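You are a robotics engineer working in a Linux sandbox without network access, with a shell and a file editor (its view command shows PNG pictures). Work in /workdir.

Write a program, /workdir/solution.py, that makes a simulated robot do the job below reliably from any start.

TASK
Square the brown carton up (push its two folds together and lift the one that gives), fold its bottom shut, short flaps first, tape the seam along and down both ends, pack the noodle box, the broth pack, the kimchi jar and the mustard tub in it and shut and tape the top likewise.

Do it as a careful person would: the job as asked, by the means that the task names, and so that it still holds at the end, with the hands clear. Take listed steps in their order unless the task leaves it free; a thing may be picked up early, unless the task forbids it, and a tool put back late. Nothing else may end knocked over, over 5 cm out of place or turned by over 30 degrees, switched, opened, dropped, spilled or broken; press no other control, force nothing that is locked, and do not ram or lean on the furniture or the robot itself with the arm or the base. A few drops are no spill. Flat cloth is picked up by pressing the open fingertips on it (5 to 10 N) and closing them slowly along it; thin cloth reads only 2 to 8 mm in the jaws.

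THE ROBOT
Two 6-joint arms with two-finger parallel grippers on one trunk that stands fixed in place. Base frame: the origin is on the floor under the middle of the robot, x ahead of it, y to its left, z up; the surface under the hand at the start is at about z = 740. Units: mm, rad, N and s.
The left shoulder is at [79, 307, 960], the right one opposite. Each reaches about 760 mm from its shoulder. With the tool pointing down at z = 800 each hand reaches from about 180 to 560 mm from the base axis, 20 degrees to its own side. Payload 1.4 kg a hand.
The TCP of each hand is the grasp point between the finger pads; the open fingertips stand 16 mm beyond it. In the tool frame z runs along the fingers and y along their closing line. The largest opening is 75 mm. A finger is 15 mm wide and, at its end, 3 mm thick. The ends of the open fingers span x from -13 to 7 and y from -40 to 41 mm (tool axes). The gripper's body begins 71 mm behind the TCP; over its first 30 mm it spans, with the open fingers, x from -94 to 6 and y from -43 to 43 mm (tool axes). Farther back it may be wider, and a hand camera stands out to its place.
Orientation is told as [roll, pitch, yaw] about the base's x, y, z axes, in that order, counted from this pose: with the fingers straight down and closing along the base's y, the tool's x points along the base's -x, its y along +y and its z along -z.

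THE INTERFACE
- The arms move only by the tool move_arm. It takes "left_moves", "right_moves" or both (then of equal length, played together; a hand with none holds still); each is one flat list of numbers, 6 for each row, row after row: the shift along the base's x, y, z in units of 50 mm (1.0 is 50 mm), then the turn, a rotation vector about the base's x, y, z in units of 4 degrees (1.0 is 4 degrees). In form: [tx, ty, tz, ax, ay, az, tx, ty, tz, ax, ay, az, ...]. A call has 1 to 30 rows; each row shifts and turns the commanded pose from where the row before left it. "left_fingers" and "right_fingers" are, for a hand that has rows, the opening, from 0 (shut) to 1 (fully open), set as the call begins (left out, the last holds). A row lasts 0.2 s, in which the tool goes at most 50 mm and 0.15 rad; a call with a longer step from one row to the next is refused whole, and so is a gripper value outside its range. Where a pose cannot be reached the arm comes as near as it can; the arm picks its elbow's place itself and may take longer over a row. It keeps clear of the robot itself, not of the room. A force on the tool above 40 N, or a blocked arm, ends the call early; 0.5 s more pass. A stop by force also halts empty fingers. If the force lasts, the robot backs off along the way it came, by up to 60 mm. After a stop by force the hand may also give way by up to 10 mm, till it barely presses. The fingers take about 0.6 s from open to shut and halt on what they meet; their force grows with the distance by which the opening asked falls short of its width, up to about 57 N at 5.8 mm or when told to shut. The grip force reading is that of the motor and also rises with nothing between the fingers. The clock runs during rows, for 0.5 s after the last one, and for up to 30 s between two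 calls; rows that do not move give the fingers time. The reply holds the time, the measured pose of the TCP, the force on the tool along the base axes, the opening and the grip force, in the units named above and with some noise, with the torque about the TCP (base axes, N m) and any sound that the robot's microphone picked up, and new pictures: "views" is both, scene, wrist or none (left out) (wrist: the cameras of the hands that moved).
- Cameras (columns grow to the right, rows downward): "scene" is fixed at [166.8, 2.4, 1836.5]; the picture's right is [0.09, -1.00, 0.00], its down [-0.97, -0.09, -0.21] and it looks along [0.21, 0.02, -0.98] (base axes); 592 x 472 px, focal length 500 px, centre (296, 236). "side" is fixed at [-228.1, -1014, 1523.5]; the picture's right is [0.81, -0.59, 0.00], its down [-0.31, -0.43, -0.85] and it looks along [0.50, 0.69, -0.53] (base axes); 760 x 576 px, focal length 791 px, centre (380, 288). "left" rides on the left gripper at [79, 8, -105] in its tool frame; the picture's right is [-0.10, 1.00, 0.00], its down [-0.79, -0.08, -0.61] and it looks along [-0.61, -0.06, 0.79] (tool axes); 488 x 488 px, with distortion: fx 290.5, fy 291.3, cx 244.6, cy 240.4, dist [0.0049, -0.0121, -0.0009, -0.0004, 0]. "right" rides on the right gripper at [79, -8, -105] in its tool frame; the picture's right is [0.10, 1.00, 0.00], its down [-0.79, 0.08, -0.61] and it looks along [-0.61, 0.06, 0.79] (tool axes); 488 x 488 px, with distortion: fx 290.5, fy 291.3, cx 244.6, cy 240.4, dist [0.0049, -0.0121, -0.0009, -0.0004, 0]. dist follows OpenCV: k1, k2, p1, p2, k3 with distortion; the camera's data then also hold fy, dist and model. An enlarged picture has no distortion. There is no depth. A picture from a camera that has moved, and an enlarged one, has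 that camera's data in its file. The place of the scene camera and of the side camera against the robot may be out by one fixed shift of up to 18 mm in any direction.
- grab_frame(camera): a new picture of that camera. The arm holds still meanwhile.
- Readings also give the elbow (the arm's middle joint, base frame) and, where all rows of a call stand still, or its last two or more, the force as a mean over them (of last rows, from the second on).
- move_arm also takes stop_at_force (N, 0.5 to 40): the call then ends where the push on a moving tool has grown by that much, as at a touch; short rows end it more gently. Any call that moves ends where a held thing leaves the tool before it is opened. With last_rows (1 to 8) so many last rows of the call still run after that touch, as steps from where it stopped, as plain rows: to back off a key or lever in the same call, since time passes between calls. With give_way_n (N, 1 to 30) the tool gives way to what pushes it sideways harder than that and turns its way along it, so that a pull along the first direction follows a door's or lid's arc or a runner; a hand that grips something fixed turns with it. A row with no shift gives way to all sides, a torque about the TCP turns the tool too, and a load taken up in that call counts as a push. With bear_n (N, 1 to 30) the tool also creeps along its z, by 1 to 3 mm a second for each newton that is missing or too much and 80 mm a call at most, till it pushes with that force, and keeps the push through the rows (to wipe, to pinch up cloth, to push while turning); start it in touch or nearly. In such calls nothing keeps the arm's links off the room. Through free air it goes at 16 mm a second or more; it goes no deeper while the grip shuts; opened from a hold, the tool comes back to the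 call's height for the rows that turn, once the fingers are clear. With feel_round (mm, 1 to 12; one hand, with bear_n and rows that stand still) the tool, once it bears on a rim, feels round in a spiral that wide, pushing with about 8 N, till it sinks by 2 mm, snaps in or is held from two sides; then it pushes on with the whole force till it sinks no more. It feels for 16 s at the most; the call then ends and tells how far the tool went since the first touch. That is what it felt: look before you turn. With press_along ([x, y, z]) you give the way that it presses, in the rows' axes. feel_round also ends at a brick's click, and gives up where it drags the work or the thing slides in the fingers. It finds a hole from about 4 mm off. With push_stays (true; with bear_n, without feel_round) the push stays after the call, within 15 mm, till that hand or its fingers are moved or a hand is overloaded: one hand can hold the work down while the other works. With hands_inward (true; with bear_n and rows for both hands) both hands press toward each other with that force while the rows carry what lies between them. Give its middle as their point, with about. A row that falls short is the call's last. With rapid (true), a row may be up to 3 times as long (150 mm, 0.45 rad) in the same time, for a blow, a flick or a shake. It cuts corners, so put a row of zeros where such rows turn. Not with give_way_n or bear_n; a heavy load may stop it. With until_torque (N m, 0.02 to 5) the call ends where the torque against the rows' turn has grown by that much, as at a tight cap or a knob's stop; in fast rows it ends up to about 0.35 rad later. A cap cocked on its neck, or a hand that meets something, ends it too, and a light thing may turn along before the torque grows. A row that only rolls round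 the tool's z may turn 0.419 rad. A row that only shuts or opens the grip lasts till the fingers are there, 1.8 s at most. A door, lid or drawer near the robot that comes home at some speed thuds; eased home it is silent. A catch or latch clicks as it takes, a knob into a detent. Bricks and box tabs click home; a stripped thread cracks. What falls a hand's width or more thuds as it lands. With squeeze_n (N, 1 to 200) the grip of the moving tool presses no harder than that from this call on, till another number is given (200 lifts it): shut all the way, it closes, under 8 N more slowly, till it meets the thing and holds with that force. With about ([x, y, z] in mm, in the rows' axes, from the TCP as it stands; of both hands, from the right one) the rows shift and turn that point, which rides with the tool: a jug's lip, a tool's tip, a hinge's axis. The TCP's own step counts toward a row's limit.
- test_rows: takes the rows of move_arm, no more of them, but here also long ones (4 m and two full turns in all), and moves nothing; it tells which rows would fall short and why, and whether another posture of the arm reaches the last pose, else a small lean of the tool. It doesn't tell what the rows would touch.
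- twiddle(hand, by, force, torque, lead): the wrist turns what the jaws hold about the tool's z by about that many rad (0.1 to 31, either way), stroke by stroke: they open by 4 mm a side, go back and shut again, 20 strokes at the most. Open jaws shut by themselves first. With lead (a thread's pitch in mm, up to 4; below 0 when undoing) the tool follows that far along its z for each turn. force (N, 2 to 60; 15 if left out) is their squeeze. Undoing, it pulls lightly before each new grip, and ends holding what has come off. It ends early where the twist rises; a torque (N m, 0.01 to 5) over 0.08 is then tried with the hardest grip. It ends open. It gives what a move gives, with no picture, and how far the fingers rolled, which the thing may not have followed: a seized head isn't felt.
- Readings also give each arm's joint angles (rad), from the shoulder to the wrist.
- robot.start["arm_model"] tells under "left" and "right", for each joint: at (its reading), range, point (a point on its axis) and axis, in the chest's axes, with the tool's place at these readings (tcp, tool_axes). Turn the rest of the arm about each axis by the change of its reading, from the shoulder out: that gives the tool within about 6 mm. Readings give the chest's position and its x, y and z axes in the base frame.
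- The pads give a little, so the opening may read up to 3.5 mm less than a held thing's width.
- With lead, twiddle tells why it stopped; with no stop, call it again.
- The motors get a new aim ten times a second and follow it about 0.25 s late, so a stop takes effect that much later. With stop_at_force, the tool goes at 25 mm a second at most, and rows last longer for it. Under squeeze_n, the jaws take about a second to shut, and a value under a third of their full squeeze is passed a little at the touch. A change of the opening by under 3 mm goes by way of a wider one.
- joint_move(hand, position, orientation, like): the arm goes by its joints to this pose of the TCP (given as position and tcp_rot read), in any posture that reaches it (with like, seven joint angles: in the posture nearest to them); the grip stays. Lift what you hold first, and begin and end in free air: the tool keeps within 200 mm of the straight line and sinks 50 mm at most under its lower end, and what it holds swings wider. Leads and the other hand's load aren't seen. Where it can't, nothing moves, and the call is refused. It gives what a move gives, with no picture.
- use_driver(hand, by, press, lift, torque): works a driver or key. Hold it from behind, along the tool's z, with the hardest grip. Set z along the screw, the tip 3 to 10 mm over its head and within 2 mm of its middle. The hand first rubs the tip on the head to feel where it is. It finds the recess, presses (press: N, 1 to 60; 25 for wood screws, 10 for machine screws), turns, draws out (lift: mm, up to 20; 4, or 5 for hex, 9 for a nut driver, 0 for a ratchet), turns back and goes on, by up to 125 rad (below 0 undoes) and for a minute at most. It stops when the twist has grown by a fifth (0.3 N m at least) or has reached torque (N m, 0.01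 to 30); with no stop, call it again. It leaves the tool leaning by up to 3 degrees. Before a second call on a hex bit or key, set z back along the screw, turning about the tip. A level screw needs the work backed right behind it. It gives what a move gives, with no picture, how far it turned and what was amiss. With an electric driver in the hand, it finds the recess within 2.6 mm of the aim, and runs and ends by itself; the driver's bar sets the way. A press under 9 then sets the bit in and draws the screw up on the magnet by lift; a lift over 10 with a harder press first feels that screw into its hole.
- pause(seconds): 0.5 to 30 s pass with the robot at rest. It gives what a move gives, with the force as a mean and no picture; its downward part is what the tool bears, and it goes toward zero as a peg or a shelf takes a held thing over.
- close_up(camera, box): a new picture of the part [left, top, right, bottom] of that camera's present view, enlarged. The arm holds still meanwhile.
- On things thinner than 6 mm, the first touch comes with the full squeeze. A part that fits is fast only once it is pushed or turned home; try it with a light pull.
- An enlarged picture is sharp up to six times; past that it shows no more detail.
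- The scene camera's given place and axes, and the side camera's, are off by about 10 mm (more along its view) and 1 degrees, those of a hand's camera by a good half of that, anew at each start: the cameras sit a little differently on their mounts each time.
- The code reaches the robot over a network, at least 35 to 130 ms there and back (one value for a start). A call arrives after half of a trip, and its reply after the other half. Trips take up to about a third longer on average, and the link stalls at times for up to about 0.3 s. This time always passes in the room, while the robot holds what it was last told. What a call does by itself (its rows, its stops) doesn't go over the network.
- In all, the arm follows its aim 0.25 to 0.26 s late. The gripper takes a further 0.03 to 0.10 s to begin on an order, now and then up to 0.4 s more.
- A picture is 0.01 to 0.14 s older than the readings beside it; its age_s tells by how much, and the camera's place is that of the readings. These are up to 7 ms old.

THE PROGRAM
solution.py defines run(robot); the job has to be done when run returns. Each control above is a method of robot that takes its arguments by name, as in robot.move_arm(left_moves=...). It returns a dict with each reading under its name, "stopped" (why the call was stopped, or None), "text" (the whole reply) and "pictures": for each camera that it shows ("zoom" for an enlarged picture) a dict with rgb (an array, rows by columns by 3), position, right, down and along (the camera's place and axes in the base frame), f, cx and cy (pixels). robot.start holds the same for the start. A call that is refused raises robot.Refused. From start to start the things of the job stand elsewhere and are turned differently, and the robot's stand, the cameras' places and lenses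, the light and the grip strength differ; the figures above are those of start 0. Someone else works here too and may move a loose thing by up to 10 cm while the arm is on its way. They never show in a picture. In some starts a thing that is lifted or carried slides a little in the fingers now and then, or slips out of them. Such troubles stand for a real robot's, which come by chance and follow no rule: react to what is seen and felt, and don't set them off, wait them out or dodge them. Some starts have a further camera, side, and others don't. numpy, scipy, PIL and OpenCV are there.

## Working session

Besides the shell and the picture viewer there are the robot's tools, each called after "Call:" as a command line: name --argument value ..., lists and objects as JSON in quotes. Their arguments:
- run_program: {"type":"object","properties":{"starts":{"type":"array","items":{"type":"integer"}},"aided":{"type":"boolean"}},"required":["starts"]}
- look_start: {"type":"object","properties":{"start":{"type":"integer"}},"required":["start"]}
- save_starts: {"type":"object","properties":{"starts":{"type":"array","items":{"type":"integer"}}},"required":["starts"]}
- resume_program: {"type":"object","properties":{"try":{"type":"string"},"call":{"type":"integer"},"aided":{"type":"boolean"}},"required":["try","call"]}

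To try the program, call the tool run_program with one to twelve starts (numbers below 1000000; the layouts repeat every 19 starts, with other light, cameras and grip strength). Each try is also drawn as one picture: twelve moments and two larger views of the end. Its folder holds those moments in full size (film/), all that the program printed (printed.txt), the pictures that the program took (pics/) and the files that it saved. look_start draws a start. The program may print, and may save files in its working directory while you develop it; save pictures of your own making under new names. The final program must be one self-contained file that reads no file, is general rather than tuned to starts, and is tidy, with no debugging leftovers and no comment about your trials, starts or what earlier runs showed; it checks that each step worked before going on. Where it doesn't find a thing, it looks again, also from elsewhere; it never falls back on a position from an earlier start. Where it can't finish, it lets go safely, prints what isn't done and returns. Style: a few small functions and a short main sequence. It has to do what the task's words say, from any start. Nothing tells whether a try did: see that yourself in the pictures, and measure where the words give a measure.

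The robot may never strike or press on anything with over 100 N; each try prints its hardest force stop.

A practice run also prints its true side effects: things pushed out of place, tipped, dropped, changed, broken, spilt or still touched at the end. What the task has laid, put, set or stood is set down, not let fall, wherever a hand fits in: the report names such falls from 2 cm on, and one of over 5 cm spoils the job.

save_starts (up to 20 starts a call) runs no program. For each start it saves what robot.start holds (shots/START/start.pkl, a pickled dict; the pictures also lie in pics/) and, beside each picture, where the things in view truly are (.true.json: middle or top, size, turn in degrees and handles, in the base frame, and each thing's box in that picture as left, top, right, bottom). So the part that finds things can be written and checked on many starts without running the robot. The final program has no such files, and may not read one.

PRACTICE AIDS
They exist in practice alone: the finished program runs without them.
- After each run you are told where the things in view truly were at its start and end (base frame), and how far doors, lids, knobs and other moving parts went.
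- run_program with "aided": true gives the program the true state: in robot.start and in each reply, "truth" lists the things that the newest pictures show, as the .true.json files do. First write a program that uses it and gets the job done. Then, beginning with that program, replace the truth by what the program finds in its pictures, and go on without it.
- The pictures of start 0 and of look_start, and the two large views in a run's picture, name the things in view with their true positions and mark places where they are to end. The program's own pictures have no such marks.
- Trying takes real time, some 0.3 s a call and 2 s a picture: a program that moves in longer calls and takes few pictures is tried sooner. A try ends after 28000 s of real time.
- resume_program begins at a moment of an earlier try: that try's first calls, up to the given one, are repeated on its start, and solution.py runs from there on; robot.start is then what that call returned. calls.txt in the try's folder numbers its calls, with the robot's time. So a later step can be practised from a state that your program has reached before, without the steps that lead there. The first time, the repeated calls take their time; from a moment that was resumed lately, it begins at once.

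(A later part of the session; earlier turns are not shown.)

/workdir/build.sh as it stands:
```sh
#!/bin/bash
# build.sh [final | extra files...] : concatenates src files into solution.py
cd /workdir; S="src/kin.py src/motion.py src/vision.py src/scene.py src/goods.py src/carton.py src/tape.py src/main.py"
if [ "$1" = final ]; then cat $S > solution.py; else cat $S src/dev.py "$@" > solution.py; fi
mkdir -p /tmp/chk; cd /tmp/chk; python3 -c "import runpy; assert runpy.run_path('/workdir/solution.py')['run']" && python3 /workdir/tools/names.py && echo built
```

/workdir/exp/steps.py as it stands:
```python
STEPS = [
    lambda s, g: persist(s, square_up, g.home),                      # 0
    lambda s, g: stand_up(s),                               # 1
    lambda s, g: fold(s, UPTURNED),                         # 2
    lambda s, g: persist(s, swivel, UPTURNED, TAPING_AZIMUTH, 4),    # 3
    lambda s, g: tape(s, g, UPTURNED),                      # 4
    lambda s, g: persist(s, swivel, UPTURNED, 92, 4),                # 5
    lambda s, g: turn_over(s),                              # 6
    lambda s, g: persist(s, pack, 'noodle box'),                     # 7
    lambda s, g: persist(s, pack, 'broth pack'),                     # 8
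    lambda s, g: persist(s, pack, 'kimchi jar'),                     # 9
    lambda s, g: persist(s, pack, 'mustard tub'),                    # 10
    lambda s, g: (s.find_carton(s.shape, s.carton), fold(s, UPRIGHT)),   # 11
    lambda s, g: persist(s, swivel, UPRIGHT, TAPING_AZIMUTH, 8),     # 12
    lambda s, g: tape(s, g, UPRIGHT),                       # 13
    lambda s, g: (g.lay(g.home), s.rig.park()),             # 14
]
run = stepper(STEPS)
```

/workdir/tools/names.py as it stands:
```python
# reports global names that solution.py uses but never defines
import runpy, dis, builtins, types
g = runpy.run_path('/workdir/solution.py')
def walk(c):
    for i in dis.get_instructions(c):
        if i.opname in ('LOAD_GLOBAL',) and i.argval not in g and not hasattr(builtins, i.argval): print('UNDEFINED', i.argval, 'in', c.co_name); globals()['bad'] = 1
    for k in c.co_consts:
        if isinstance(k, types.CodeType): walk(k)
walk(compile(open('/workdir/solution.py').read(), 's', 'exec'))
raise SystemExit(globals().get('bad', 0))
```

```bash
cd /workdir; cat src/goods.py src/tape.py
```

```text
# ---------------------------------------------------------------- handling the groceries

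def filled(*parts):
    """The corners of convex parts and points between them."""
    return np.unique(np.vstack([(part + (part[:, None] - part) * k / 3).reshape(-1, 3) for part in parts for k in (0, 1)]), axis=0)


HAND_BODY = filled(block(102, 86, 23, vec(-47, 0, -85)), block(34, 50, 34, vec(80, 0, -139)), block(70, 70, 100, vec(-44, 0, -230)))
OPEN_FINGERS = np.vstack([filled(finger(side, OPENING)[1::2]) for side in (-1, 1)] + [block(101, 124, 10, vec(-45, 0, -62))])
OPEN_HAND = np.vstack([HAND_BODY, OPEN_FINGERS])
GRIP_DEPTH, SQUEEZE, CARRY_HEIGHT = 19, 18, 875

# Where each thing goes: toward the robot from the carton's middle, the height of what it stands on, the azimuth
# of the hand's camera, and how deep the hand can go between the flaps. Tall things keep clear of the short flaps.
PACKING = {'noodle box': (-24, 8, -90, 37), 'broth pack': (-24, 42, -90, 37),
           'kimchi jar': (40, 4, 180, 58), 'mustard tub': (40, 64, 180, 58)}


def footprint(name, place):
    length, width, _ = GROCERIES[name].size
    if GROCERIES[name].period == 1:
        return place.world(np.vstack([drum(length * k / 2, 0)[::2] for k in range(3)]))
    return place.world(np.array([(a, b, 0) for a in np.linspace(-0.5, 0.5, 11) * length for b in np.linspace(-0.5, 0.5, 4) * width]))


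def obstacles(scene, but):
    """The carton, the robot's platform and the groceries other than one."""
    zones = [PLATFORM, Zone(scene.carton, *scene.shape.size)]
    for name, place in scene.things.items():
        if name != but and place:
            length, width, height = GROCERIES[name].size
            round_one = GROCERIES[name].period == 1
            zones.append(Zone(place, 0, 0, height, width / 2) if round_one else Zone(place, length, width, height))
    return zones


def grasps(name, leans=(0,), rolls=(0,)):
    """Ways to grip a thing from above, each as its awkwardness, the fingertips' place and the tool's axes in its frame."""
    length, _, height = GROCERIES[name].size
    step = 20 if GROCERIES[name].period == 1 else 180 if length > OPENING else 90
    return [(lean / 10 + abs(roll) / 2, (height - GRIP_DEPTH - lean / 5) * Z,
             turn(Z, azimuth) @ turn(Y, -lean) @ turn(X, roll) @ DOWN)
            for lean, roll, azimuth in product(leans, rolls, range(0, 360, step))]


def effort(scene, hand, zones, place, grasp):
    """How awkward a grasp is at a place, by its lean and by what the hand comes near; infinite where it cannot be made."""
    awkward, P, R = grasp[0], place.world(grasp[1]), place.axes @ grasp[2]
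    if not hand.reaches(P, R):
        return np.inf
    points = P + (OPEN_HAND - TIP) @ R.T
    gap = min(points[:, 2].min() - TABLE, *[zone.gap(points) for zone in zones])
    behind = (scene.leaflet.local(points) @ vec(1, 0, -0.45)).max()
    return np.inf if gap < 3 else awkward + max(15 - gap, 0) / 2 + np.clip(behind + 15, 0, 50) / 5


def packing_grasp(scene, name, place):
    """The best upright grasp of the right hand that suits the thing's place in the carton, or None."""
    zones, choices = obstacles(scene, name), grasps(name)
    if GROCERIES[name].period > 1:
        choices = choices[1::2] if name == 'broth pack' else choices
    costs = [effort(scene, scene.rig.right, zones, place, grasp) for grasp in choices]
    return choices[np.argmin(costs)] if min(costs) < 5 else None


def plan_move(scene, name, drawback):
    """A grasp of the left hand, and the best free place to which it can bring a thing with it."""
    hand, start, zones = scene.rig.left, scene.things[name], obstacles(scene, name)
    picks = [(effort(scene, hand, zones, start, grasp), grasp) for grasp in grasps(name, range(0, 51, 10), (0, -10, 10))]
    picks = sorted((pick for pick in picks if pick[0] < np.inf), key=lambda pick: pick[0])[:12]
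    check(picks, 'the %s cannot be gripped where it stands' % name)
    best = (np.inf, None, None)
    spots = sorted(product(range(200, 640, 12), range(-60, 420, 12)), key=lambda spot: start.distance(Frame(*spot)))
    for spot, by in product(spots, sorted(range(-90, 91, 15), key=abs)):
        place = Frame(*spot, start.azimuth + by)
        way = start.distance(place) / 60 + abs(by) / 60 + max(norm(place.origin[:2] - SHOULDER['left'][:2]) - 440, 0) / 20
        if way + picks[0][0] >= best[0]:
            continue
        points = footprint(name, place)
        room = min(scene.room_at(points), min(zone.gap(points) for zone in zones) - 6)
        way += drawback(place) + max(24 - room, 0) / 2 if room > 9 else np.inf
        for cost, grasp in picks:
            if way + cost < best[0]:
                cost += way + effort(scene, hand, zones, place, grasp) - grasp[0]
                best = min(best, (cost, grasp, place), key=lambda plan: plan[0])
    check(best[1], 'there is no room for the %s' % name)
    return best[1:]


def locate(scene, name):
    """Where a thing stands; if the scene camera has not seen it, the left hand goes looking."""
    if scene.things[name] is None:
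        places = [Frame(x, scene.carton.origin[1] + y) for y in (260, 430) for x in (380, 560, 260)]
        scene.things[name] = scene.search(scene.rig.left, GROCERIES[name], places)
        check(scene.things[name], 'the %s is not in sight' % name)
    return scene.things[name]


def pick_up(scene, hand, name, grasp, height):
    """Close in on a thing by the hand's camera and grip it; gives how high the table is by that hand's readings."""
    shape, place = GROCERIES[name], scene.things[name]

    def behind(distance):
        R = place.axes @ grasp[2]
        P = place.world(grasp[1]) - distance * R[:, 2]
        return P, hand.leaned(P, R)

    hand.go(*hand.route(*behind(70), height), jaws=OPENING)
    for radius, distances in ((130, (70, 32)), (25, (32, 0))):
        seen = scene.close_view(hand).find(shape, place, radius, 20, 3)
        if not seen and radius > 25:
            scene.things[name] = None
            raise Failed('the %s is not where it was' % name)
        x, y, z = (seen or place).origin
        place = Frame(x, y, (seen or place).azimuth, np.clip(z, TABLE - 10, TABLE + 10))
        if place.distance(scene.things[name]) > 25:
            scene.things[name] = Frame(x, y, place.azimuth)
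            check(effort(scene, hand, obstacles(scene, name), scene.things[name], grasp) < np.inf, 'the %s has moved' % name)
        hand.go(*[hand.pose(*behind(distance)) for distance in distances], speed=90)
    hand.grip(0, rows=7, squeeze_n=SQUEEZE)
    hand.holds = name
    check(abs(hand.width - shape.size @ abs(grasp[2][:, 1]) if shape.period > 1 else hand.width - shape.size[0]) < 7,
          'the fingers missed the %s' % name)
    return place.origin[2]


def let_go(hand, drop):
    """Lower what a hand holds till it stands, which it should within a drop, and open the jaws a little."""
    check(hand.width > 25, 'the %s slipped out of the fingers' % hand.holds)
    hand.lower(drop, 2)
    hand.grip(hand.width + 10, rows=3)
    hand.holds = None


def move_aside(scene, name, drawback):
    hand = scene.rig.left
    locate(scene, name)
    grasp, place = plan_move(scene, name, drawback)
    table = pick_up(scene, hand, name, grasp, CARRY_HEIGHT)
    P, R = place.world(grasp[1]) + (table - TABLE + 12) * Z, place.axes @ grasp[2]
    hand.go(*hand.route(P, R, P[2] + 70), speed=150)
    let_go(hand, 26)
    scene.things[name] = place
    hand.leave(-45 * R[:, 2], speed=100)
    hand.go(*hand.rise(CARRY_HEIGHT))


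def clear(scene, zones, keep=()):
    """Move the groceries that stand in these zones, if possible to where they will not be in the way again."""
    def gap(name, place, zones):
        return min(zone.gap(footprint(name, place)) for zone in zones)

    def drawback(place):
        return np.inf if gap(name, place, zones + [turning_zone(scene)]) < 10 else 4 * (gap(name, place, [handover_zone(scene)]) < 10)

    for name in sorted(scene.things, key=lambda name: -locate(scene, name).origin[1]):
        if name not in keep and gap(name, scene.things[name], zones) == 0:
            persist(scene, move_aside, name, drawback)


def turning_zone(scene):
    return Zone(scene.station, 0, 0, margin=165)


def handover_zone(scene):
    return Zone(scene.station.moved(205, 50), 90, 170)


def pack(scene, name):
    """Put a thing into the carton with the right hand; the left one brings it within reach first."""
    hand, box = scene.rig.right, scene.carton

    def drawback(place):
        return 0 if place.origin[1] < 200 and packing_grasp(scene, name, place) else np.inf

    if not packing_grasp(scene, name, locate(scene, name)):
        try:
            plan_move(scene, name, drawback)
        except Failed:
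            clear(scene, [handover_zone(scene)], keep=[name])
        move_aside(scene, name, drawback)
    scene.rig.park(scene.rig.left)
    grasp, rim = packing_grasp(scene, name, scene.things[name]), TABLE + UPRIGHT + FLAP
    table = pick_up(scene, hand, name, grasp, rim + 35)
    across, floor, camera, deepest = PACKING[name]
    R, foot = aim(-Z, turn(Z, box.azimuth + camera - 90) @ X), TIP + grasp[1][2] * Z
    spot = box.moved(5 * (camera == -90), across, table - TABLE)
    hand.go(*hand.route(box.at(0, across / 2, UPRIGHT + 45), R, rim + 25, foot), speed=150)
    lowest = max(floor, deepest - grasp[1][2])
    hand.go(*hand.line(spot.at(z=UPRIGHT + 40), spot.at(z=lowest + 45), R, foot), speed=100)
    let_go(hand, 55)
    del scene.things[name]
    hand.go(*hand.rise(rim + 35), speed=120)


# ---------------------------------------------------------------- taping

class Gun:
    """The tape gun. Its frame starts in the handle, with its length toward the roller."""

    ROLL, ROLLER, WEIGHT_AT, HALF_WIDTH = vec(130, 26, 0), vec(234, -35, 29), vec(118, 10, 29), 23
    CARRY = vec(25, 0, 27), DOWN
    WORK = vec(50, 0, 27), aim(vec(0.4, 0, -1), X)

    def __init__(self, scene):
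        self.scene, self.hand = scene, scene.rig.right
        self.roller = self.WORK[1].T @ (self.ROLLER - self.WORK[0])
        self.place = self.home = self.search(Frame(scene.edge.at(150)[0], scene.carton.origin[1] - 300))
        self.hand.go(*self.hand.rise(960))

    def search(self, near):
        found = self.scene.search(self.hand, GUN, [near.moved(a, b) for b in (0, -120, 120) for a in (0, 120)])
        check(found, 'the tape gun is not in sight')
        return found

    def seize(self, grip):
        """Close in on the handle by the hand's camera and grip it."""
        hand, place = self.hand, self.place
        for above in (75, 75, 40):
            hand.go(*hand.route(place.world(grip[0]) + above * Z, place.axes @ grip[1], TABLE + 27 + above, TCP), jaws=OPENING)
            seen = self.scene.close_view(hand).find(GUN, place, 130, 20, 3) or self.search(place)
            moved, place = seen.distance(place), seen
        self.place = Frame(*place.origin[:2], place.azimuth)
        check(moved < 15, 'the tape gun is not where it was')
        self.place.origin[2] = np.clip(place.origin[2], TABLE - 6, TABLE + 6)
        hand.go(self.lying(self.place, grip, 0), jaws=50, speed=80)
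        hand.grip(0, rows=5, squeeze_n=200)
        check(17 < hand.width < 27, 'the fingers missed the tape gun')
        hand.holds, hand.weight, hand.centre = 'tape gun', 3.8, grip[1].T @ (self.WEIGHT_AT - grip[0])

    def lying(self, place, grip, lift):
        P = place.world(grip[0]) + lift * Z
        return self.hand.pose(P, self.hand.leaned(P, place.axes @ grip[1], TCP), point=TCP)

    def release(self, place, grip):
        hand = self.hand
        hand.go(self.lying(place, grip, 12), speed=120)
        hand.weight = 0
        hand.go(self.lying(place, grip, -1), speed=40)
        hand.grip(60)
        hand.holds, self.place = None, place
        hand.go(self.lying(place, grip, 100))

    def lay(self, goal):
        """Shift and turn the gun on the table."""
        self.seize(self.CARRY)
        start, goal = self.place, goal.moved(z=self.place.origin[2] - goal.origin[2])
        rolls = [place.moved(*self.ROLL) for place in (start, goal)]
        self.hand.go(*[self.lying(rolls[0].toward(rolls[1], k / 5).moved(*-self.ROLL), self.CARRY, 14) for k in range(6)], speed=120)
        self.release(goal, self.CARRY)

    def ready_place(self):
        """Where the gun must lie for the wrist to grip it the other way round, as taping needs."""
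        x, y, _ = self.home.world(self.ROLL) - SHOULDER['right']
        y = min(y + 30, self.scene.station.origin[1] - SHOULDER['right'][1] - 260)
        x = min(x, np.sqrt(480 ** 2 - y ** 2))
        return Frame(*SHOULDER['right'][:2] + (x, y), azimuth_of((x, y)) + 66).moved(*-self.ROLL)

    def standing(self, seam, tilt):
        """The tool's axes with the gun on a seam, its handle leaning ahead by a tilt."""
        length, side = -cos(tilt) * Z - sin(tilt) * seam.along, sin(tilt) * Z - cos(tilt) * seam.along
        return np.column_stack([length, side, np.cross(length, side)]) @ self.WORK[1]

    def waiting(self, seam):
        return self.hand.pose(vec(*seam.at(-60, 190)[:2], 1030), self.standing(seam, 25), point=self.roller)

    def take(self, seam):
        ready = self.ready_place()
        if self.place.distance(ready) > 40 or self.place.azimuth < ready.azimuth - 8:
            self.lay(ready)
        self.seize(self.WORK)
        lifted = self.lying(self.place, self.WORK, 150)
        self.hand.go(self.lying(self.place, self.WORK, 60), lifted, *self.hand.swing(self.waiting(seam), lifted), speed=150)

    def put_down(self, seam):
        self.hand.go(self.waiting(seam))
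        self.hand.go(*self.hand.swing(self.lying(self.place, self.WORK, 150)))
        self.release(self.place, self.WORK)
        self.hand.go(*self.hand.rise(930))


class Strip:
    """One strip of tape, laid by feel. Places are along the seam, across it and above it; tilts are the gun's."""

    def __init__(self, gun, seam):
        self.gun, self.hand, self.seam, self.drift = gun, gun.hand, seam, ZERO

    def where(self):
        return self.seam.local(self.hand.where(self.gun.roller))

    def aim(self, place, tilt, push=ZERO):
        return self.hand.pose(self.seam.world(place), self.gun.standing(self.seam, tilt), self.seam.axes @ push, self.gun.roller)

    def go(self, *steps, speed=70):
        self.hand.go(*[self.aim(vec(*place), tilt) for *place, tilt in steps], speed=speed)

    def feel(self, place, tilt, push, tries=6):
        R = self.gun.standing(self.seam, tilt)
        return self.seam.local(self.hand.bear(self.seam.world(place), R, self.seam.axes @ push, self.gun.roller, tries))

    def roll(self, steps, inward, force=6.5):
        """Roll through places on a face of the carton, pressing on it; gives how often tape was heard to unroll."""
        def level(v):
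            return v - (v @ inward) * inward

        start, heard = self.where(), len(self.hand.rig.heard)
        self.drift = level(self.drift)
        for *place, tilt in steps:
            place = self.where() + level(place - self.where())
            self.hand.go(self.aim(place - self.drift, tilt, force * inward), speed=60)
            self.drift = np.clip(self.drift + level(self.where() - place) / 2, -15, 15)
            check(abs((self.where() - start) @ inward) < 25, 'the tape gun ran off the carton')
        return self.hand.rig.heard[heard:].count('rip')

    def line_up(self):
        """Find the seam by touching the long wall twice with the end of the roller."""
        touches = []
        for along in (50, -70):
            self.go((along, 130, -18, 20), speed=200)
            touches.append(self.feel(vec(along, 118, -18), 20, -2.5 * Y))
            self.go((*touches[-1] + 15 * Y, 20))
        wall = Frame(*self.seam.world(np.mean(touches, 0))[:2], self.seam.azimuth + azimuth_of(touches[0] - touches[1]), self.seam.origin[2])
        self.seam = wall.moved(wall.local(self.seam.origin)[0], -Gun.HALF_WIDTH - OUTER_SHORT / 2)

    def up_first_end(self):
        self.go((-160, 90, -10, 10), (-160, 0, -52, 10), speed=200)
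        self.seam = self.seam.moved(self.feel(vec(-135, 0, -52), 10, 2.5 * X)[0] + 123.5)
        return self.roll([(0, 0, z, 10) for z in (-56, -46, -36, -26, -16, -7)], X)

    def onto_top(self):
        self.go((-126, 0, -5, 10), (-126, 0, 22, 14), (-106, 0, 24, 18))
        self.feel(vec(-106, 0, 15), 18, -3 * Z)

    def along_top(self, first, last):
        places = np.linspace(first, last, 2 + (last - first) // 15)
        return self.roll([(along, 0, 0, np.interp(along, (-20, 55), (18, 40))) for along in places], -Z)

    def down_last_end(self):
        self.seam = self.seam.moved(z=self.where()[2] - 9.5)
        self.go((108, 0, 22, 43), (140, 0, 22, 50), (140, 0, -22, 50))
        self.drift = self.where() - (140, 0, -22)
        self.feel(vec(122, 0, -22) - self.drift, 50, -1.5 * X, 4)
        return self.roll([(0, 0, -18, 50)], -X, 3.5) + self.roll([(0, 0, z, 50) for z in range(-16, -57, -8)], -X)

    def cut(self):
        """Tip the gun onto its blade and take it away; True where the tape was heard to snap."""
        heard = self.hand.rig.heard
        snaps = heard.count('snap')
        for tilt in (44, 36, 28, 20):
            if heard.count('snap') == snaps:
                self.roll([(0, 0, -56, tilt)], -X, 4)
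        self.go((*self.where() + 20 * X, 30))
        self.go((self.where()[0], 0, 70, 30), speed=150)
        return heard.count('snap') > snaps


def hold_both_flaps(hand, seam):
    """Press both long flaps shut, one with each finger."""
    R = aim(slant(-seam.along, 42), seam.along)
    hand.go(*hand.swing(hand.pose(seam.at(20, 0, 110), R)), jaws=OPENING)
    hand.go(*[hand.pose(seam.at(20, 0, z), R, -push * Z) for z, push in ((55, 0), (25, 5), (12, 10))], speed=60)
    hand.go(hand.pose(seam.at(20), R, -22 * Z), jaws=41, speed=25)
    check(abs(seam.local(hand.where())[2]) < 12, 'the long flaps would not shut')


def change_hold(hand, seam):
    """Take the hand off the seam and out of the gun's way; gives the aims that then hold the carton behind the gun."""
    R, P = aim(slant(-seam.along, 42), seam.along), seam.at(-35, -40)
    ways = (turn(Z, azimuth) @ X for azimuth in range(-95, -40, 5))
    Q = next((Q for Q in (aim(slant(way, 46), -way) for way in ways) if hand.reaches(P, Q)), R)
    hand.go(hand.pose(seam.at(20), R), hand.pose(seam.at(20, 0, 35), R), hand.pose(seam.at(0, -90, 40), Q), speed=120)
    return [hand.pose(P + 25 * Z, Q), hand.pose(P + 2 * Z, Q), hand.pose(P, Q, -22 * Z)]


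def tape(scene, gun, height):
    """Tape the seam: up one end, along the top and down the other end, while the left hand holds the carton."""
    left, strip = scene.rig.left, Strip(gun, scene.carton.moved(z=height))
    gun.take(strip.seam)
    hold_both_flaps(left, strip.seam)
    strip.line_up()
    check(strip.up_first_end() >= 2, 'the tape did not stick to the first end')
    strip.onto_top()
    laid = strip.along_top(-106, -73)
    hold = change_hold(left, strip.seam)
    laid += strip.along_top(-57, 55)
    left.go(*hold, speed=60)
    laid += strip.along_top(68, 106)
    check(laid >= 7, 'the tape did not stick along the seam')
    check(strip.down_last_end() >= 2, 'the tape did not stick to the last end')
    check(strip.cut(), 'the tape was not cut')
    left.go(*hold[::-1], speed=100)
    left.go(*left.rise(TABLE + height + 70))
    scene.rig.park(left)
    gun.put_down(strip.seam)
    scene.find_carton(carton(OUTER_LONG, OUTER_SHORT, height + CARD), scene.carton)
```

```bash
cd /workdir; cat src/dev.py; cat sum.sh lg.sh mv.sh pv.sh; cat tools/dry.py
```

```text
# ---- development helpers
import json, pickle, traceback, functools
np.set_printoptions(precision=1, suppress=True, linewidth=200)
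_LOG = open('log.txt', 'a')
_RIG = []
def log(*a):
    print(*a, file=_LOG, flush=True)
def show(v):
    if isinstance(v, Frame): return 'F(%.0f,%.0f,%.0f|%.0f)' % (*v.origin, v.azimuth)
    if isinstance(v, np.ndarray): return str(np.round(v)).replace('. ', ' ').replace('.]', ']') if v.ndim == 1 else 'R'
    if isinstance(v, (tuple, list)): return '(' + ','.join(map(show, v[:4])) + ')'
    if isinstance(v, float): return '%.2f' % v
    if isinstance(v, (str, int, bool, np.bool_)) or v is None: return str(v)
    return v.side[0] if isinstance(v, Hand) else ''
def now(): return '%3.0f#%d' % (_RIG[0].last['t'], _RIG[0].robot.n) if _RIG else ''
def traced(owner, name, extra=None):
    f = owner[name] if isinstance(owner, dict) else getattr(owner, name)
    def g(*a, **k):
        head = name + ' ' + ' '.join(filter(None, map(show, a)))
        try: r = f(*a, **k)
        except Exception as e:
            log(now(), head, 'FAILED', type(e).__name__, str(e)[:150]); raise
        log(now(), head, '->', show(r), extra(*a) if extra else '')
        return r
    if isinstance(owner, dict): owner[name] = g
    else: setattr(owner, name, g)
TRUTH = {}
class Counting:
    def __init__(self, robot, n=0):
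        self.robot, self.n, self.start, self.Refused = robot, n, robot.start, robot.Refused
        self.note(robot.start)
    def note(self, r):
        self.seen = {t['name'].replace('brown carton ', ''): t for t in r.get('truth', [])}
        TRUTH.update(self.seen)
    def __getattr__(self, name):
        def call(**k):
            self.n += 1
            r = self.latest = getattr(self.robot, name)(**k); self.note(r)
            return r
        return call
_MOVES = open('moves.txt', 'a')
_BOX = [None]
def boxtruth():
    T = _RIG[0].robot.seen
    for a, b in (('front wall', 'back wall'), ('left wall', 'right wall')):
        if a in T and b in T:
            c = (vec(*T[a]['centre']) + T[b]['centre']) / 2; d = vec(*T[b]['centre']) - T[a]['centre']
            v = np.r_[c, (azimuth_of(d) + (90 if a[0] == 'f' else 0)) % 180]
            break
    else:
        t = T.get('inside top') or T.get('brown carton')
        if not t: return ''
        v = np.r_[t['centre'], t['yaw'] % 180]
    s = 'BOX' + show(v) + ' ' + ' '.join(x for x in angles().split('TRUE')[0].split() if not x.endswith('=90'))
    if s == _BOX[0]: return ''
    _BOX[0] = s
    return s
_play = Rig.play
def _traced_play(rig, paths, *a, **k):
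    try: return _play(rig, paths, *a, **k)
    finally:
        r = rig.last
        worst = {h: min(slack(h.side, *p) for p in path) for h, path in paths.items()}
        s = ' | '.join('%s tip%s F%s w%.0f%s' % (h.side[0], show(h.where()), show(h.read('force')), h.width, ' SLACK%.2f' % worst[h] if worst[h] < 0.01 else '') for h in paths)
        print(now(), traceback.extract_stack()[-3].name, s, str(r['stopped'] or '').replace('the force on the tool changed by as much as was asked', 'TOUCH')[:45 if 'asked' in str(r['stopped']) else 130], *[l for l in r['text'].split('\n') if 'heard' in l or 'reach' in l], boxtruth(), file=_MOVES, flush=True)
Rig.play = _traced_play
def angles():
    T = _RIG[0].robot.seen; s = []
    for n in ('right wall', 'left wall'):
        if n in T: s.append('%s=%.0f' % (n[0] + 'W', T[n]['now']))
    for e in ('bottom', 'top'):
        s += ['%s=%.0f' % (n[0] + e[0].upper(), T[k]['now']) for n in ('left', 'right', 'front', 'back') for k in ['%s %s flap' % (n, e)] if k in T and abs(T[k]['now']) > 3]
    if 'front wall' in T and 'back wall' in T: s.append('TRUE' + show((vec(*T['front wall']['centre']) + T['back wall']['centre']) / 2))
    return ' '.join(s)
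_N = [0]
def keep(tag, view, shapes=()):
    im = cv2.resize(view.rgb[..., ::-1], None, fx=1.5, fy=1.5)
    for shape, f in shapes:
        if f:
            for u in view.project(view.outline([f.world(p) for p in shape.parts])[0]): cv2.circle(im, (int((u[0] + .5) * 1.5), int((u[1] + .5) * 1.5)), 1, (255, 0, 255), -1)
    _N[0] += 1
    cv2.imwrite('s%02d_%s.jpg' % (_N[0], tag), im)
_view = View.__init__
_PICS = []
def _view_init(self, picture, shift=ZERO):
    _view(self, picture, shift)
    self.rgb = picture['rgb'] if picture.get('dist') is None else cv2.undistort(picture['rgb'], self.lens, np.array(picture['dist'], float))
    self.number = _RIG[0].robot.n
View.__init__ = _view_init
_find = View.find
def _view_find(self, shape, *a, **k):
    f = _find(self, shape, *a, **k)
    if self.rgb.shape[0] == self.rgb.shape[1]:
        name = ([n for n, s in GROCERIES.items() if s is shape] + ['red tape gun'])[0]; t = TRUTH.get(name)
        log(now(), '  wrist', name[:8], show(f), 'true', t and (t.get('handles', [t['centre']])[0], t['yaw'], t['tilt']))
        keep(name[:3], self, [(shape, f)])
    return f
View.find = _view_find
def _after_carton(scene, shape, near, *others):
    keep('box', scene.view, [(scene.shape, scene.carton)] + [(GROCERIES[n], f) for n, f in scene.things.items()])
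    return 'sup%.2f %s %s' % (scene.view.match(shape, scene.carton, 1, .01)[1], ' '.join('%.2f' % scene.match_carton(o, near)[1] for o in others), angles())
import os, glob, time
class _P(pickle.Pickler):
    def persistent_id(self, o):
        if isinstance(o, type) and globals().get(o.__name__) is o and o.__module__ == __name__: return o.__name__
class _U(pickle.Unpickler):
    def persistent_load(self, name): return globals()[name]
def _key(r): return np.r_[r['t'], r['left_position'], r['right_position']]
def save(scene, gun, k):
    rig = scene.rig; view, robot, last = scene.view, rig.robot, rig.last
    robot.pause(seconds=0.5); last = rig.last = robot.latest
    scene.view = rig.robot = rig.last = None
    name = '/workdir/states/%s_%d' % (os.path.basename(os.getcwd()), robot.n)
    with open(name + '.pkl', 'wb') as f: _P(f).dump((scene, gun, k, robot.n, TRUTH))
    np.save(name + '.npy', _key(last))
    scene.view, rig.robot, rig.last = view, robot, last
    log(now(), '======== SAVED step', k)
def load(robot):
    names = sorted(glob.glob('/workdir/states/*.npy'), reverse=True)
    name = min(names, key=lambda n: round(norm((np.load(n) - _key(robot.start)) * (3, 1, 1, 1, 1, 1, 1))))
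    scene, gun, k, n, truth = _U(open(name[:-3] + 'pkl', 'rb')).load()
    TRUTH.update(truth)
    scene.rig.robot, scene.rig.last = Counting(robot, n), robot.start
    _RIG[:] = [scene.rig]
    log('resumed', name, k, norm(np.load(name) - _key(robot.start)))
    return scene, gun, k
def stepper(steps, upto=99):
    def run(robot):
        t0 = time.time()
        try:
            if robot.start['t'] > 1: scene, gun, k = load(robot)
            else:
                scene = Scene(Rig(robot)); gun = persist(scene, survey); k = 0; save(scene, gun, 0)
            for k in range(k, min(upto, len(steps))):
                steps[k](scene, gun); save(scene, gun, k + 1)
        except Exception:
            log(''.join(traceback.format_exc().splitlines(True)[-9:])[-600:])
            try: snap('fail')
            except Exception: pass
        log('real time %.0f' % (time.time() - t0))
    return run
def snap(tag, camera='scene'):
    keep(tag, View(_RIG[0].picture(camera)))
_rig = Rig.__init__
def _rig_init(self, robot):
    _RIG[:] = [self]; _rig(self, Counting(robot))
Rig.__init__ = _rig_init
traced(Scene, 'find_carton', _after_carton)
traced(Scene, 'place_camera', lambda s: show(s.shift))
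traced(Scene, 'find_limits', lambda s: show(s.leaflet) + show(s.edge))
traced(Hand, 'bear')
for _n in ('line_up', 'up_first_end', 'along_top', 'down_last_end', 'cut'): traced(Strip, _n, lambda s, *a: show(s.seam))
for _n in ('seize', 'lay', 'take', 'put_down'): traced(Gun, _n, lambda s, *a: show(s.place) + ' w%.1f' % s.hand.width)
traced(globals(), 'survey', lambda s: show(s.station) + ' '.join(n[:3] + show(f) + str(TRUTH.get(n, {}).get('centre', '')) for n, f in s.things.items()))
traced(globals(), 'pick_up', lambda s, h, *a: 'w%.1f mount%s' % (h.width, show(h.mount)))
traced(globals(), 'let_go', lambda h, *a: show(h.where()))
for _n in ('pry', 'plan_move', 'drag', 'square_up', 'stand_up', 'fold_short_flaps', 'fold_long_flaps', 'swivel', 'turn_over', 'pack', 'hold_both_flaps', 'tape', 'back_off'): traced(globals(), _n)
def guarded(f):
    def run(robot):
        try: f(robot)
        except Exception: log(traceback.format_exc()[-700:])
    return run
_offset = fingertip_offset
def fingertip_offset(view, poses):
    d = _offset(view, poses); tips = np.vstack([finger(-1, 0), finger(1, 0)])
    fits = [view.fit([tips], p + d, R, vec(15, 15, 0.01, 0.01, 0.01, 3), 12, 'grey', 'not grey') for p, R in poses]
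    log('tips', *[show(f[0] - p) + '%.2f' % f[2] for f, (p, R) in zip(fits, poses)])
    keep('tips', view, [(Shape([p + d + tips @ R.T], 1, '', 1), Frame(0, 0, 0, 0)) for p, R in poses])
    return d
#!/bin/bash
# sum.sh RUN : one line or so per start
cd /workdir; for d in $(ls -d runs/$1_start* | sort -t t -k3 -n); do n=${d##*start}; echo "$n (L$((n%19))) $(grep -o 'SAVED step.*' $d/log.txt | tail -1) $(tail -1 $d/log.txt) sim $(grep -o '^ *[0-9]*#[0-9]*' $d/log.txt | tail -1)"; grep -E "FAILED" $d/log.txt | awk '{k=$0; sub(/^[^F]*FAILED/,"",k); sub(/.*FAILED/,"",k); if (k!=p) print "     " $0; p=k}' | cut -c1-${W:-200}; done
#!/bin/bash
# lg.sh start [lines] : log of the newest run of a start
cd /workdir; d=$(ls -d runs/*_start$1 | tail -1); echo "== $d"; tail -${2:-60} $d/log.txt | cut -c1-${W:-190}
#!/bin/bash
# mv.sh start pattern : moves of the newest run
cd /workdir; d=$(ls -d runs/*_start$1 | tail -1); grep -E "${2:-.}" $d/moves.txt | tail -${3:-40} | cut -c1-${W:-190}
#!/bin/bash
# pv.sh cols scale start:glob ... : montage of saved pictures of the newest runs
cd /workdir; c=$1; s=$2; shift 2; f=""; for a in "$@"; do d=$(ls -d runs/*_start${a%%:*} | tail -1); f="$f $(ls $d/${a#*:})"; done; python3 tools/cat.py view/a.png $c $s $f
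# dry run: how far pose() has to leave the wanted orientation, over stations
exec(open('/workdir/tools/off.py').read())
import traceback, collections
WORST = collections.OrderedDict()
class Robot:
    Refused = KeyError
    def __init__(s):
        s.pose = {side: chain(side, vec(sg * 1.1, -0.25, 1.65, 1.35, 0, 0))[1] for side, sg in (('left', 1), ('right', -1))}
        s.start = s.reply()
    def reply(s):
        d = {'text': 'heard: rip rip snap', 'stopped': None, 't': 0}
        for side, (p, R) in s.pose.items():
            d[side + '_position'] = p; d[side + '_tcp_rot'] = Rotation.from_matrix(R @ DOWN.T).as_euler('xyz'); d[side + '_grip_width'] = 22
        return d
    def move_arm(s, **k):
        for side in s.pose:
            p, R = s.pose[side]
            for r in np.reshape(k.get(side + '_moves', []), (-1, 6)):
                p, R = p + 50 * r[:3], cv2.Rodrigues(r[3:] * 4 * RAD)[0] @ R
            s.pose[side] = p, R
        return s.reply()
    def pause(s, **k): return s.reply()
_pose = Hand.pose
def pose(self, P, R, push=ZERO, point=TIP):
    out = _pose(self, P, R, push, point)
    st = [f for f in traceback.extract_stack() if f.filename == 'sol']
    if st[-1].name in ('sync',): return out
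    q = posture(self.side, P, R, point); hinges, (p, Q) = chain(self.side, q)
    forces = [(P, push), (p + Q @ self.centre, self.weight * Z)]
    bend = vec(*[sum(axis @ np.cross(at - place, f) for at, f in forces) for axis, place in hinges]) / STIFFNESS
    q0 = joints(self.side, P - R @ point, R) + bend
    p, Q = chain(self.side, posture(self.side, P, R, point, bend))[1]
    a, e = norm(rotvec(Q @ R.T)) / RAD, norm(p + Q @ point - P)
    key = next(f for f in st[::-1] if f.name in TOPS); key = '%s:%d %s' % (key.name, key.lineno - FIRST[key.name], self.side[0])
    j = int(np.argmin(np.minimum(q0 - LIMITS[:, 0], LIMITS[:, 1] - q0)))
    if a > WORST.get(key, (LIM,))[0]: WORST[key] = (a, e, j + 1)
    return out
Hand.pose = pose
LIM = 4
TOPS = 'stand_up fold_short_flaps fold_long_flaps swivel turn_over take put_down hold_both_flaps change_hold line_up up_first_end onto_top along_top down_last_end cut tape square_up pry drag pack'.split()
FIRST = {}
for i, l in enumerate(_src.split('\n')):
    m = re.match(r'\s*def (\w+)', l)
    if m: FIRST[m[1]] = i + 1
def check(c, m): pass
def clear(*a, **k): pass
Hand.bear = lambda s, P, R, push, point=TIP, tries=6: (s.go(s.pose(P, R, push, point)), P + 12 * unit(push))[1]
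def find_carton(self, shape, near, *o):
    self.rig.park(); self.carton, self.shape = near.moved(*ERR), shape; return self.carton
Scene.find_carton = find_carton
def trial(x, y, err=(0, 0, 0, 0), steps='stand fold swivel tape back turn fold2 swivel2 tape2'):
    global ERR; ERR = err; WORST.clear()
    sc = Scene(Rig(Robot())); sc.station = Frame(x, y, 90); sc.carton = sc.station.moved(*err)
    gun = Gun.__new__(Gun); gun.scene, gun.hand = sc, sc.rig.right; gun.roller = gun.WORK[1].T @ (gun.ROLLER - gun.WORK[0])
    gun.home = Frame(x - 30, y - 340); gun.place = gun.ready_place()
    def seize(grip):
        gun.hand.go(gun.lying(gun.place, grip, 0)); gun.hand.weight, gun.hand.centre = 3.8, grip[1].T @ (gun.WEIGHT_AT - grip[0])
    gun.seize = seize
    todo = dict(stand=lambda: stand_up(sc), fold=lambda: fold(sc, UPTURNED), swivel=lambda: swivel(sc, UPTURNED, TAPING_AZIMUTH, 4), tape=lambda: tape(sc, gun, UPTURNED),
                back=lambda: swivel(sc, UPTURNED, 92, 4), turn=lambda: turn_over(sc), fold2=lambda: fold(sc, UPRIGHT), swivel2=lambda: swivel(sc, UPRIGHT, TAPING_AZIMUTH, 8), tape2=lambda: tape(sc, gun, UPRIGHT))
    out = []
    for s in steps.split():
        WORST.clear(); todo[s]()
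        if WORST: out.append('  %-7s ' % s + '; '.join('%s %.0f°%s J%d' % (k, a, ' %.0fmm' % e if e > 2 else '', j) for k, (a, e, j) in WORST.items()))
    print((x, y, err)); print('\n'.join(out))
if __name__ == '__main__':
    for x, y in ((370, -190), (400, -170), (430, -147), (400, -100)): trial(x, y)
```

```bash
cd /workdir; W=220 ./lg.sh 31 40; W=260 ./mv.sh 31 stand_up 12; cat tools/off.py
```

```text
== runs/067_start31
 14#7 place_camera  -> None [ -2 -29   2]
 22#10 find_limits  -> None F(670,-282,740|0)F(305,-282,740|0)
 25#12   wrist red tape F(419,-541,729|-1) true ([415.0, -526.0, 769.0], -4.0, 0)
 26#13 survey  ->  F(430,-147,740|90)nooF(429,2,740|-7)[423.0, 11.0, 757.0] broF(671,51,740|50)[664.0, 64.0, 772.0] kimF(418,91,740|-0)[407.0, 102.0, 770.0] musF(582,58,740|-0)[571.0, 70.0, 760.0]
 28#14 ======== SAVED step 0
 29#16 find_carton F(530,-257,740|91) -> F(530,-257,740|91) sup0.96 
 29#16 plan_move kimchi jar -> ((0.00,[ 0  0 41],R),F(350,150,740|-0)) 
 36#18   wrist kimchi j F(411,92,736|-0) true ([407.0, 102.0, 770.0], -3.0, 0)
 38#20   wrist kimchi j F(408,93,737|-1) true ([407.0, 102.0, 770.0], -3.0, 0)
 43#22 pick_up l kimchi jar (0.00,[ 0  0 41],R) 875 -> 736.58 w53.1 mount[ 1  2 -0]
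 49#25 let_go l 26 -> None [351 150 778]
 51#27 plan_move mustard tub -> ((2.00,[ 0  0 17],R),F(485,135,740|-0)) 
 56#29   wrist mustard  F(584,57,739|-1) true ([571.0, 70.0, 760.0], -36.0, 0)
 58#31   wrist mustard  F(583,55,736|-1) true ([571.0, 70.0, 760.0], -36.0, 0)
 63#33 pick_up l mustard tub (2.00,[ 0  0 17],R) 875 -> 736.03 w43.8 mount[1 3 4]
 70#36 let_go l 26 -> None [486 135 750]
 72#38 plan_move noodle box -> ((0.00,[ 0  0 15],R),F(575,180,740|83)) 
 78#40   wrist noodle b F(427,-1,736|-6) true ([423.0, 11.0, 757.0], -6.0, 0)
 79#42   wrist noodle b F(423,-1,738|-6) true ([423.0, 11.0, 757.0], -6.0, 0)
 85#44 pick_up l noodle box (0.00,[ 0  0 15],R) 875 -> 738.40 w48.4 mount[ 1  2 -1]
 92#47 let_go l 26 -> None [575 181 763]
 99#51 find_carton F(530,-257,740|91) -> F(530,-257,740|90) sup0.95 
116#57 drag F(530,-257,740|90) F(430,-216,740|90) -> None 
120#59 find_carton F(430,-216,740|90) -> F(440,-217,740|87) sup0.99 rW=2
179#82 find_carton F(445,-133,740|87) -> F(444,-127,740|84) sup0.62 rW=92
179#82 square_up F(419,-541,740|-1) -> None 
180#83 ======== SAVED step 1
205#93 find_carton F(430,-147,740|90) FAILED Failed the carton is not in the shape it should have
205#93 stand_up  FAILED Failed the carton is not in the shape it should have
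  File "solution.py", line 962, in stand_up
    scene.find_carton(carton(OUTER_LONG, OUTER_SHORT, UPTURNED + FLAP), scene.station)
    ~~~~~~~~~~~~~~~~~^^^^^^^^^^^^^^^^^^^^^^^^^^^^^^^^^^^^^^^^^^^^^^^^^^^^^^^^^^^^^^^^^
  File "solution.py", line 1342, in g
    try: r = f(*a, **k)
             ~^^^^^^^^^
  File "solution.py", line 585, in find_carton
    raise Failed('the carton is not in the shape it should have')
<run_path>.Failed: the carton is not in the shape it should have

real time 271
187#84 stand_up l tip[329 -38 922] F[-1  1  0] w75 
189#85 stand_up l tip[358 -82 892] F[0 1 1] w75 
191#86 stand_up l tip[387 -99 957] F[ 0 -1  2] w5 
193#87 stand_up l tip[ 355 -113 1039] F[-1  1 -2] w3 
197#88 stand_up l tip[ 521 -129  956] F[ 1  7 27] w3 SLACK-0.21 
# offline helpers: exec solution sources without dev part
import sys, os, json, glob, re, pickle
import numpy as np, cv2
from PIL import Image
_src = ''.join(open('/workdir/src/%s.py' % n).read() for n in 'kin motion vision scene goods carton tape main'.split())
exec(compile(_src, 'sol', 'exec'))
np.set_printoptions(precision=1, suppress=True, linewidth=200)
def pic(path):
    d = json.load(open(path[:-4] + '.json')); d = {k: np.array(v) if isinstance(v, list) else v for k, v in d.items()}
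    d['rgb'] = np.array(Image.open(path).convert('RGB')); return d
def shift_of(run):
    m = re.findall(r'place_camera.*?\[(.*?)\]', open(run + '/log.txt').read())
    return vec(*map(float, m[-1].split()))
def view_of(run, k=-1, cam='scene', shift=None):
    p = sorted(glob.glob(run + '/pics/*%s.png' % cam))[k]; d = pic(p)
    v = View(d, (shift_of(run) if shift is None else shift) if cam == 'scene' else ZERO)
    v.rgb = d['rgb'] if d.get('dist') is None else cv2.undistort(d['rgb'], v.lens, np.array(d['dist'], float)); return v
def draw(v, shape, f, mask=None, half=130, scale=2):
    im = v.rgb[..., ::-1].copy()
    if mask: im = (im * (0.35 + 0.65 * v.masks[mask][..., None]) + 60 * v.masks[mask][..., None]).clip(0, 255).astype(np.uint8)
    im = cv2.resize(im, None, fx=scale, fy=scale)
    for u in v.project(v.outline([f.world(p) for p in shape.parts])[0]): cv2.circle(im, (int((u[0] + .5) * scale), int((u[1] + .5) * scale)), 1, (255, 0, 255), -1)
    c = (v.project(f.at(z=shape.size[2] / 2)) * scale).astype(int); h = half * scale
    im = cv2.copyMakeBorder(im, h, h, h, h, cv2.BORDER_CONSTANT)
    return im[c[1]:c[1] + 2 * h, c[0]:c[0] + 2 * h]
def montage(ims, cols, out='/workdir/view/a.png'):
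    ims = ims + [ims[0] * 0] * (-len(ims) % cols)
    cv2.imwrite(out, np.vstack([np.hstack(ims[i:i + cols]) for i in range(0, len(ims), cols)]))
def show(f): return 'F(%.0f,%.0f,%.0f|%.1f)' % (*f.origin, f.azimuth) if f else None
```

```bash
cd /workdir; time python3 tools/dry.py
```

```text
(370, -190, (0, 0, 0, 0))
  fold    fold_short_flaps:9 r 10° J6; fold_short_flaps:10 r 6° J6; fold_short_flaps:13 r 12° J4
  tape    take:6 r 11° J4; down_last_end:5 r 9° J4; put_down:1 r 12° J4
  fold2   fold_short_flaps:9 r 9° J6; fold_short_flaps:10 r 6° J6; fold_short_flaps:13 r 7° J6
  tape2   take:6 r 11° J4; along_top:2 r 4° J3; down_last_end:5 r 15° J4; put_down:1 r 12° J4
(400, -170, (0, 0, 0, 0))
  fold    fold_short_flaps:9 r 6° J4; fold_short_flaps:13 r 9° J4
  tape    down_last_end:5 r 8° J4; put_down:1 r 5° J4
  fold2   fold_short_flaps:9 r 5° J6
  tape2   down_last_end:5 r 14° J4; put_down:1 r 5° J4
(430, -147, (0, 0, 0, 0))
  fold    fold_short_flaps:13 r 6° J4; fold_long_flaps:12 l 5° J3
  tape    down_last_end:5 r 7° J4
  tape2   down_last_end:4 r 4° J4; down_last_end:5 r 12° J4
(400, -100, (0, 0, 0, 0))
  tape    down_last_end:5 r 5° J4
  tape2   down_last_end:5 r 10° J4; cut:6 r 5° J4
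real	0m7.479s
user	0m7.489s
sys	0m0.104s
```

```bash
cd /workdir; ./build.sh exp/steps.py
```

```text
built
```

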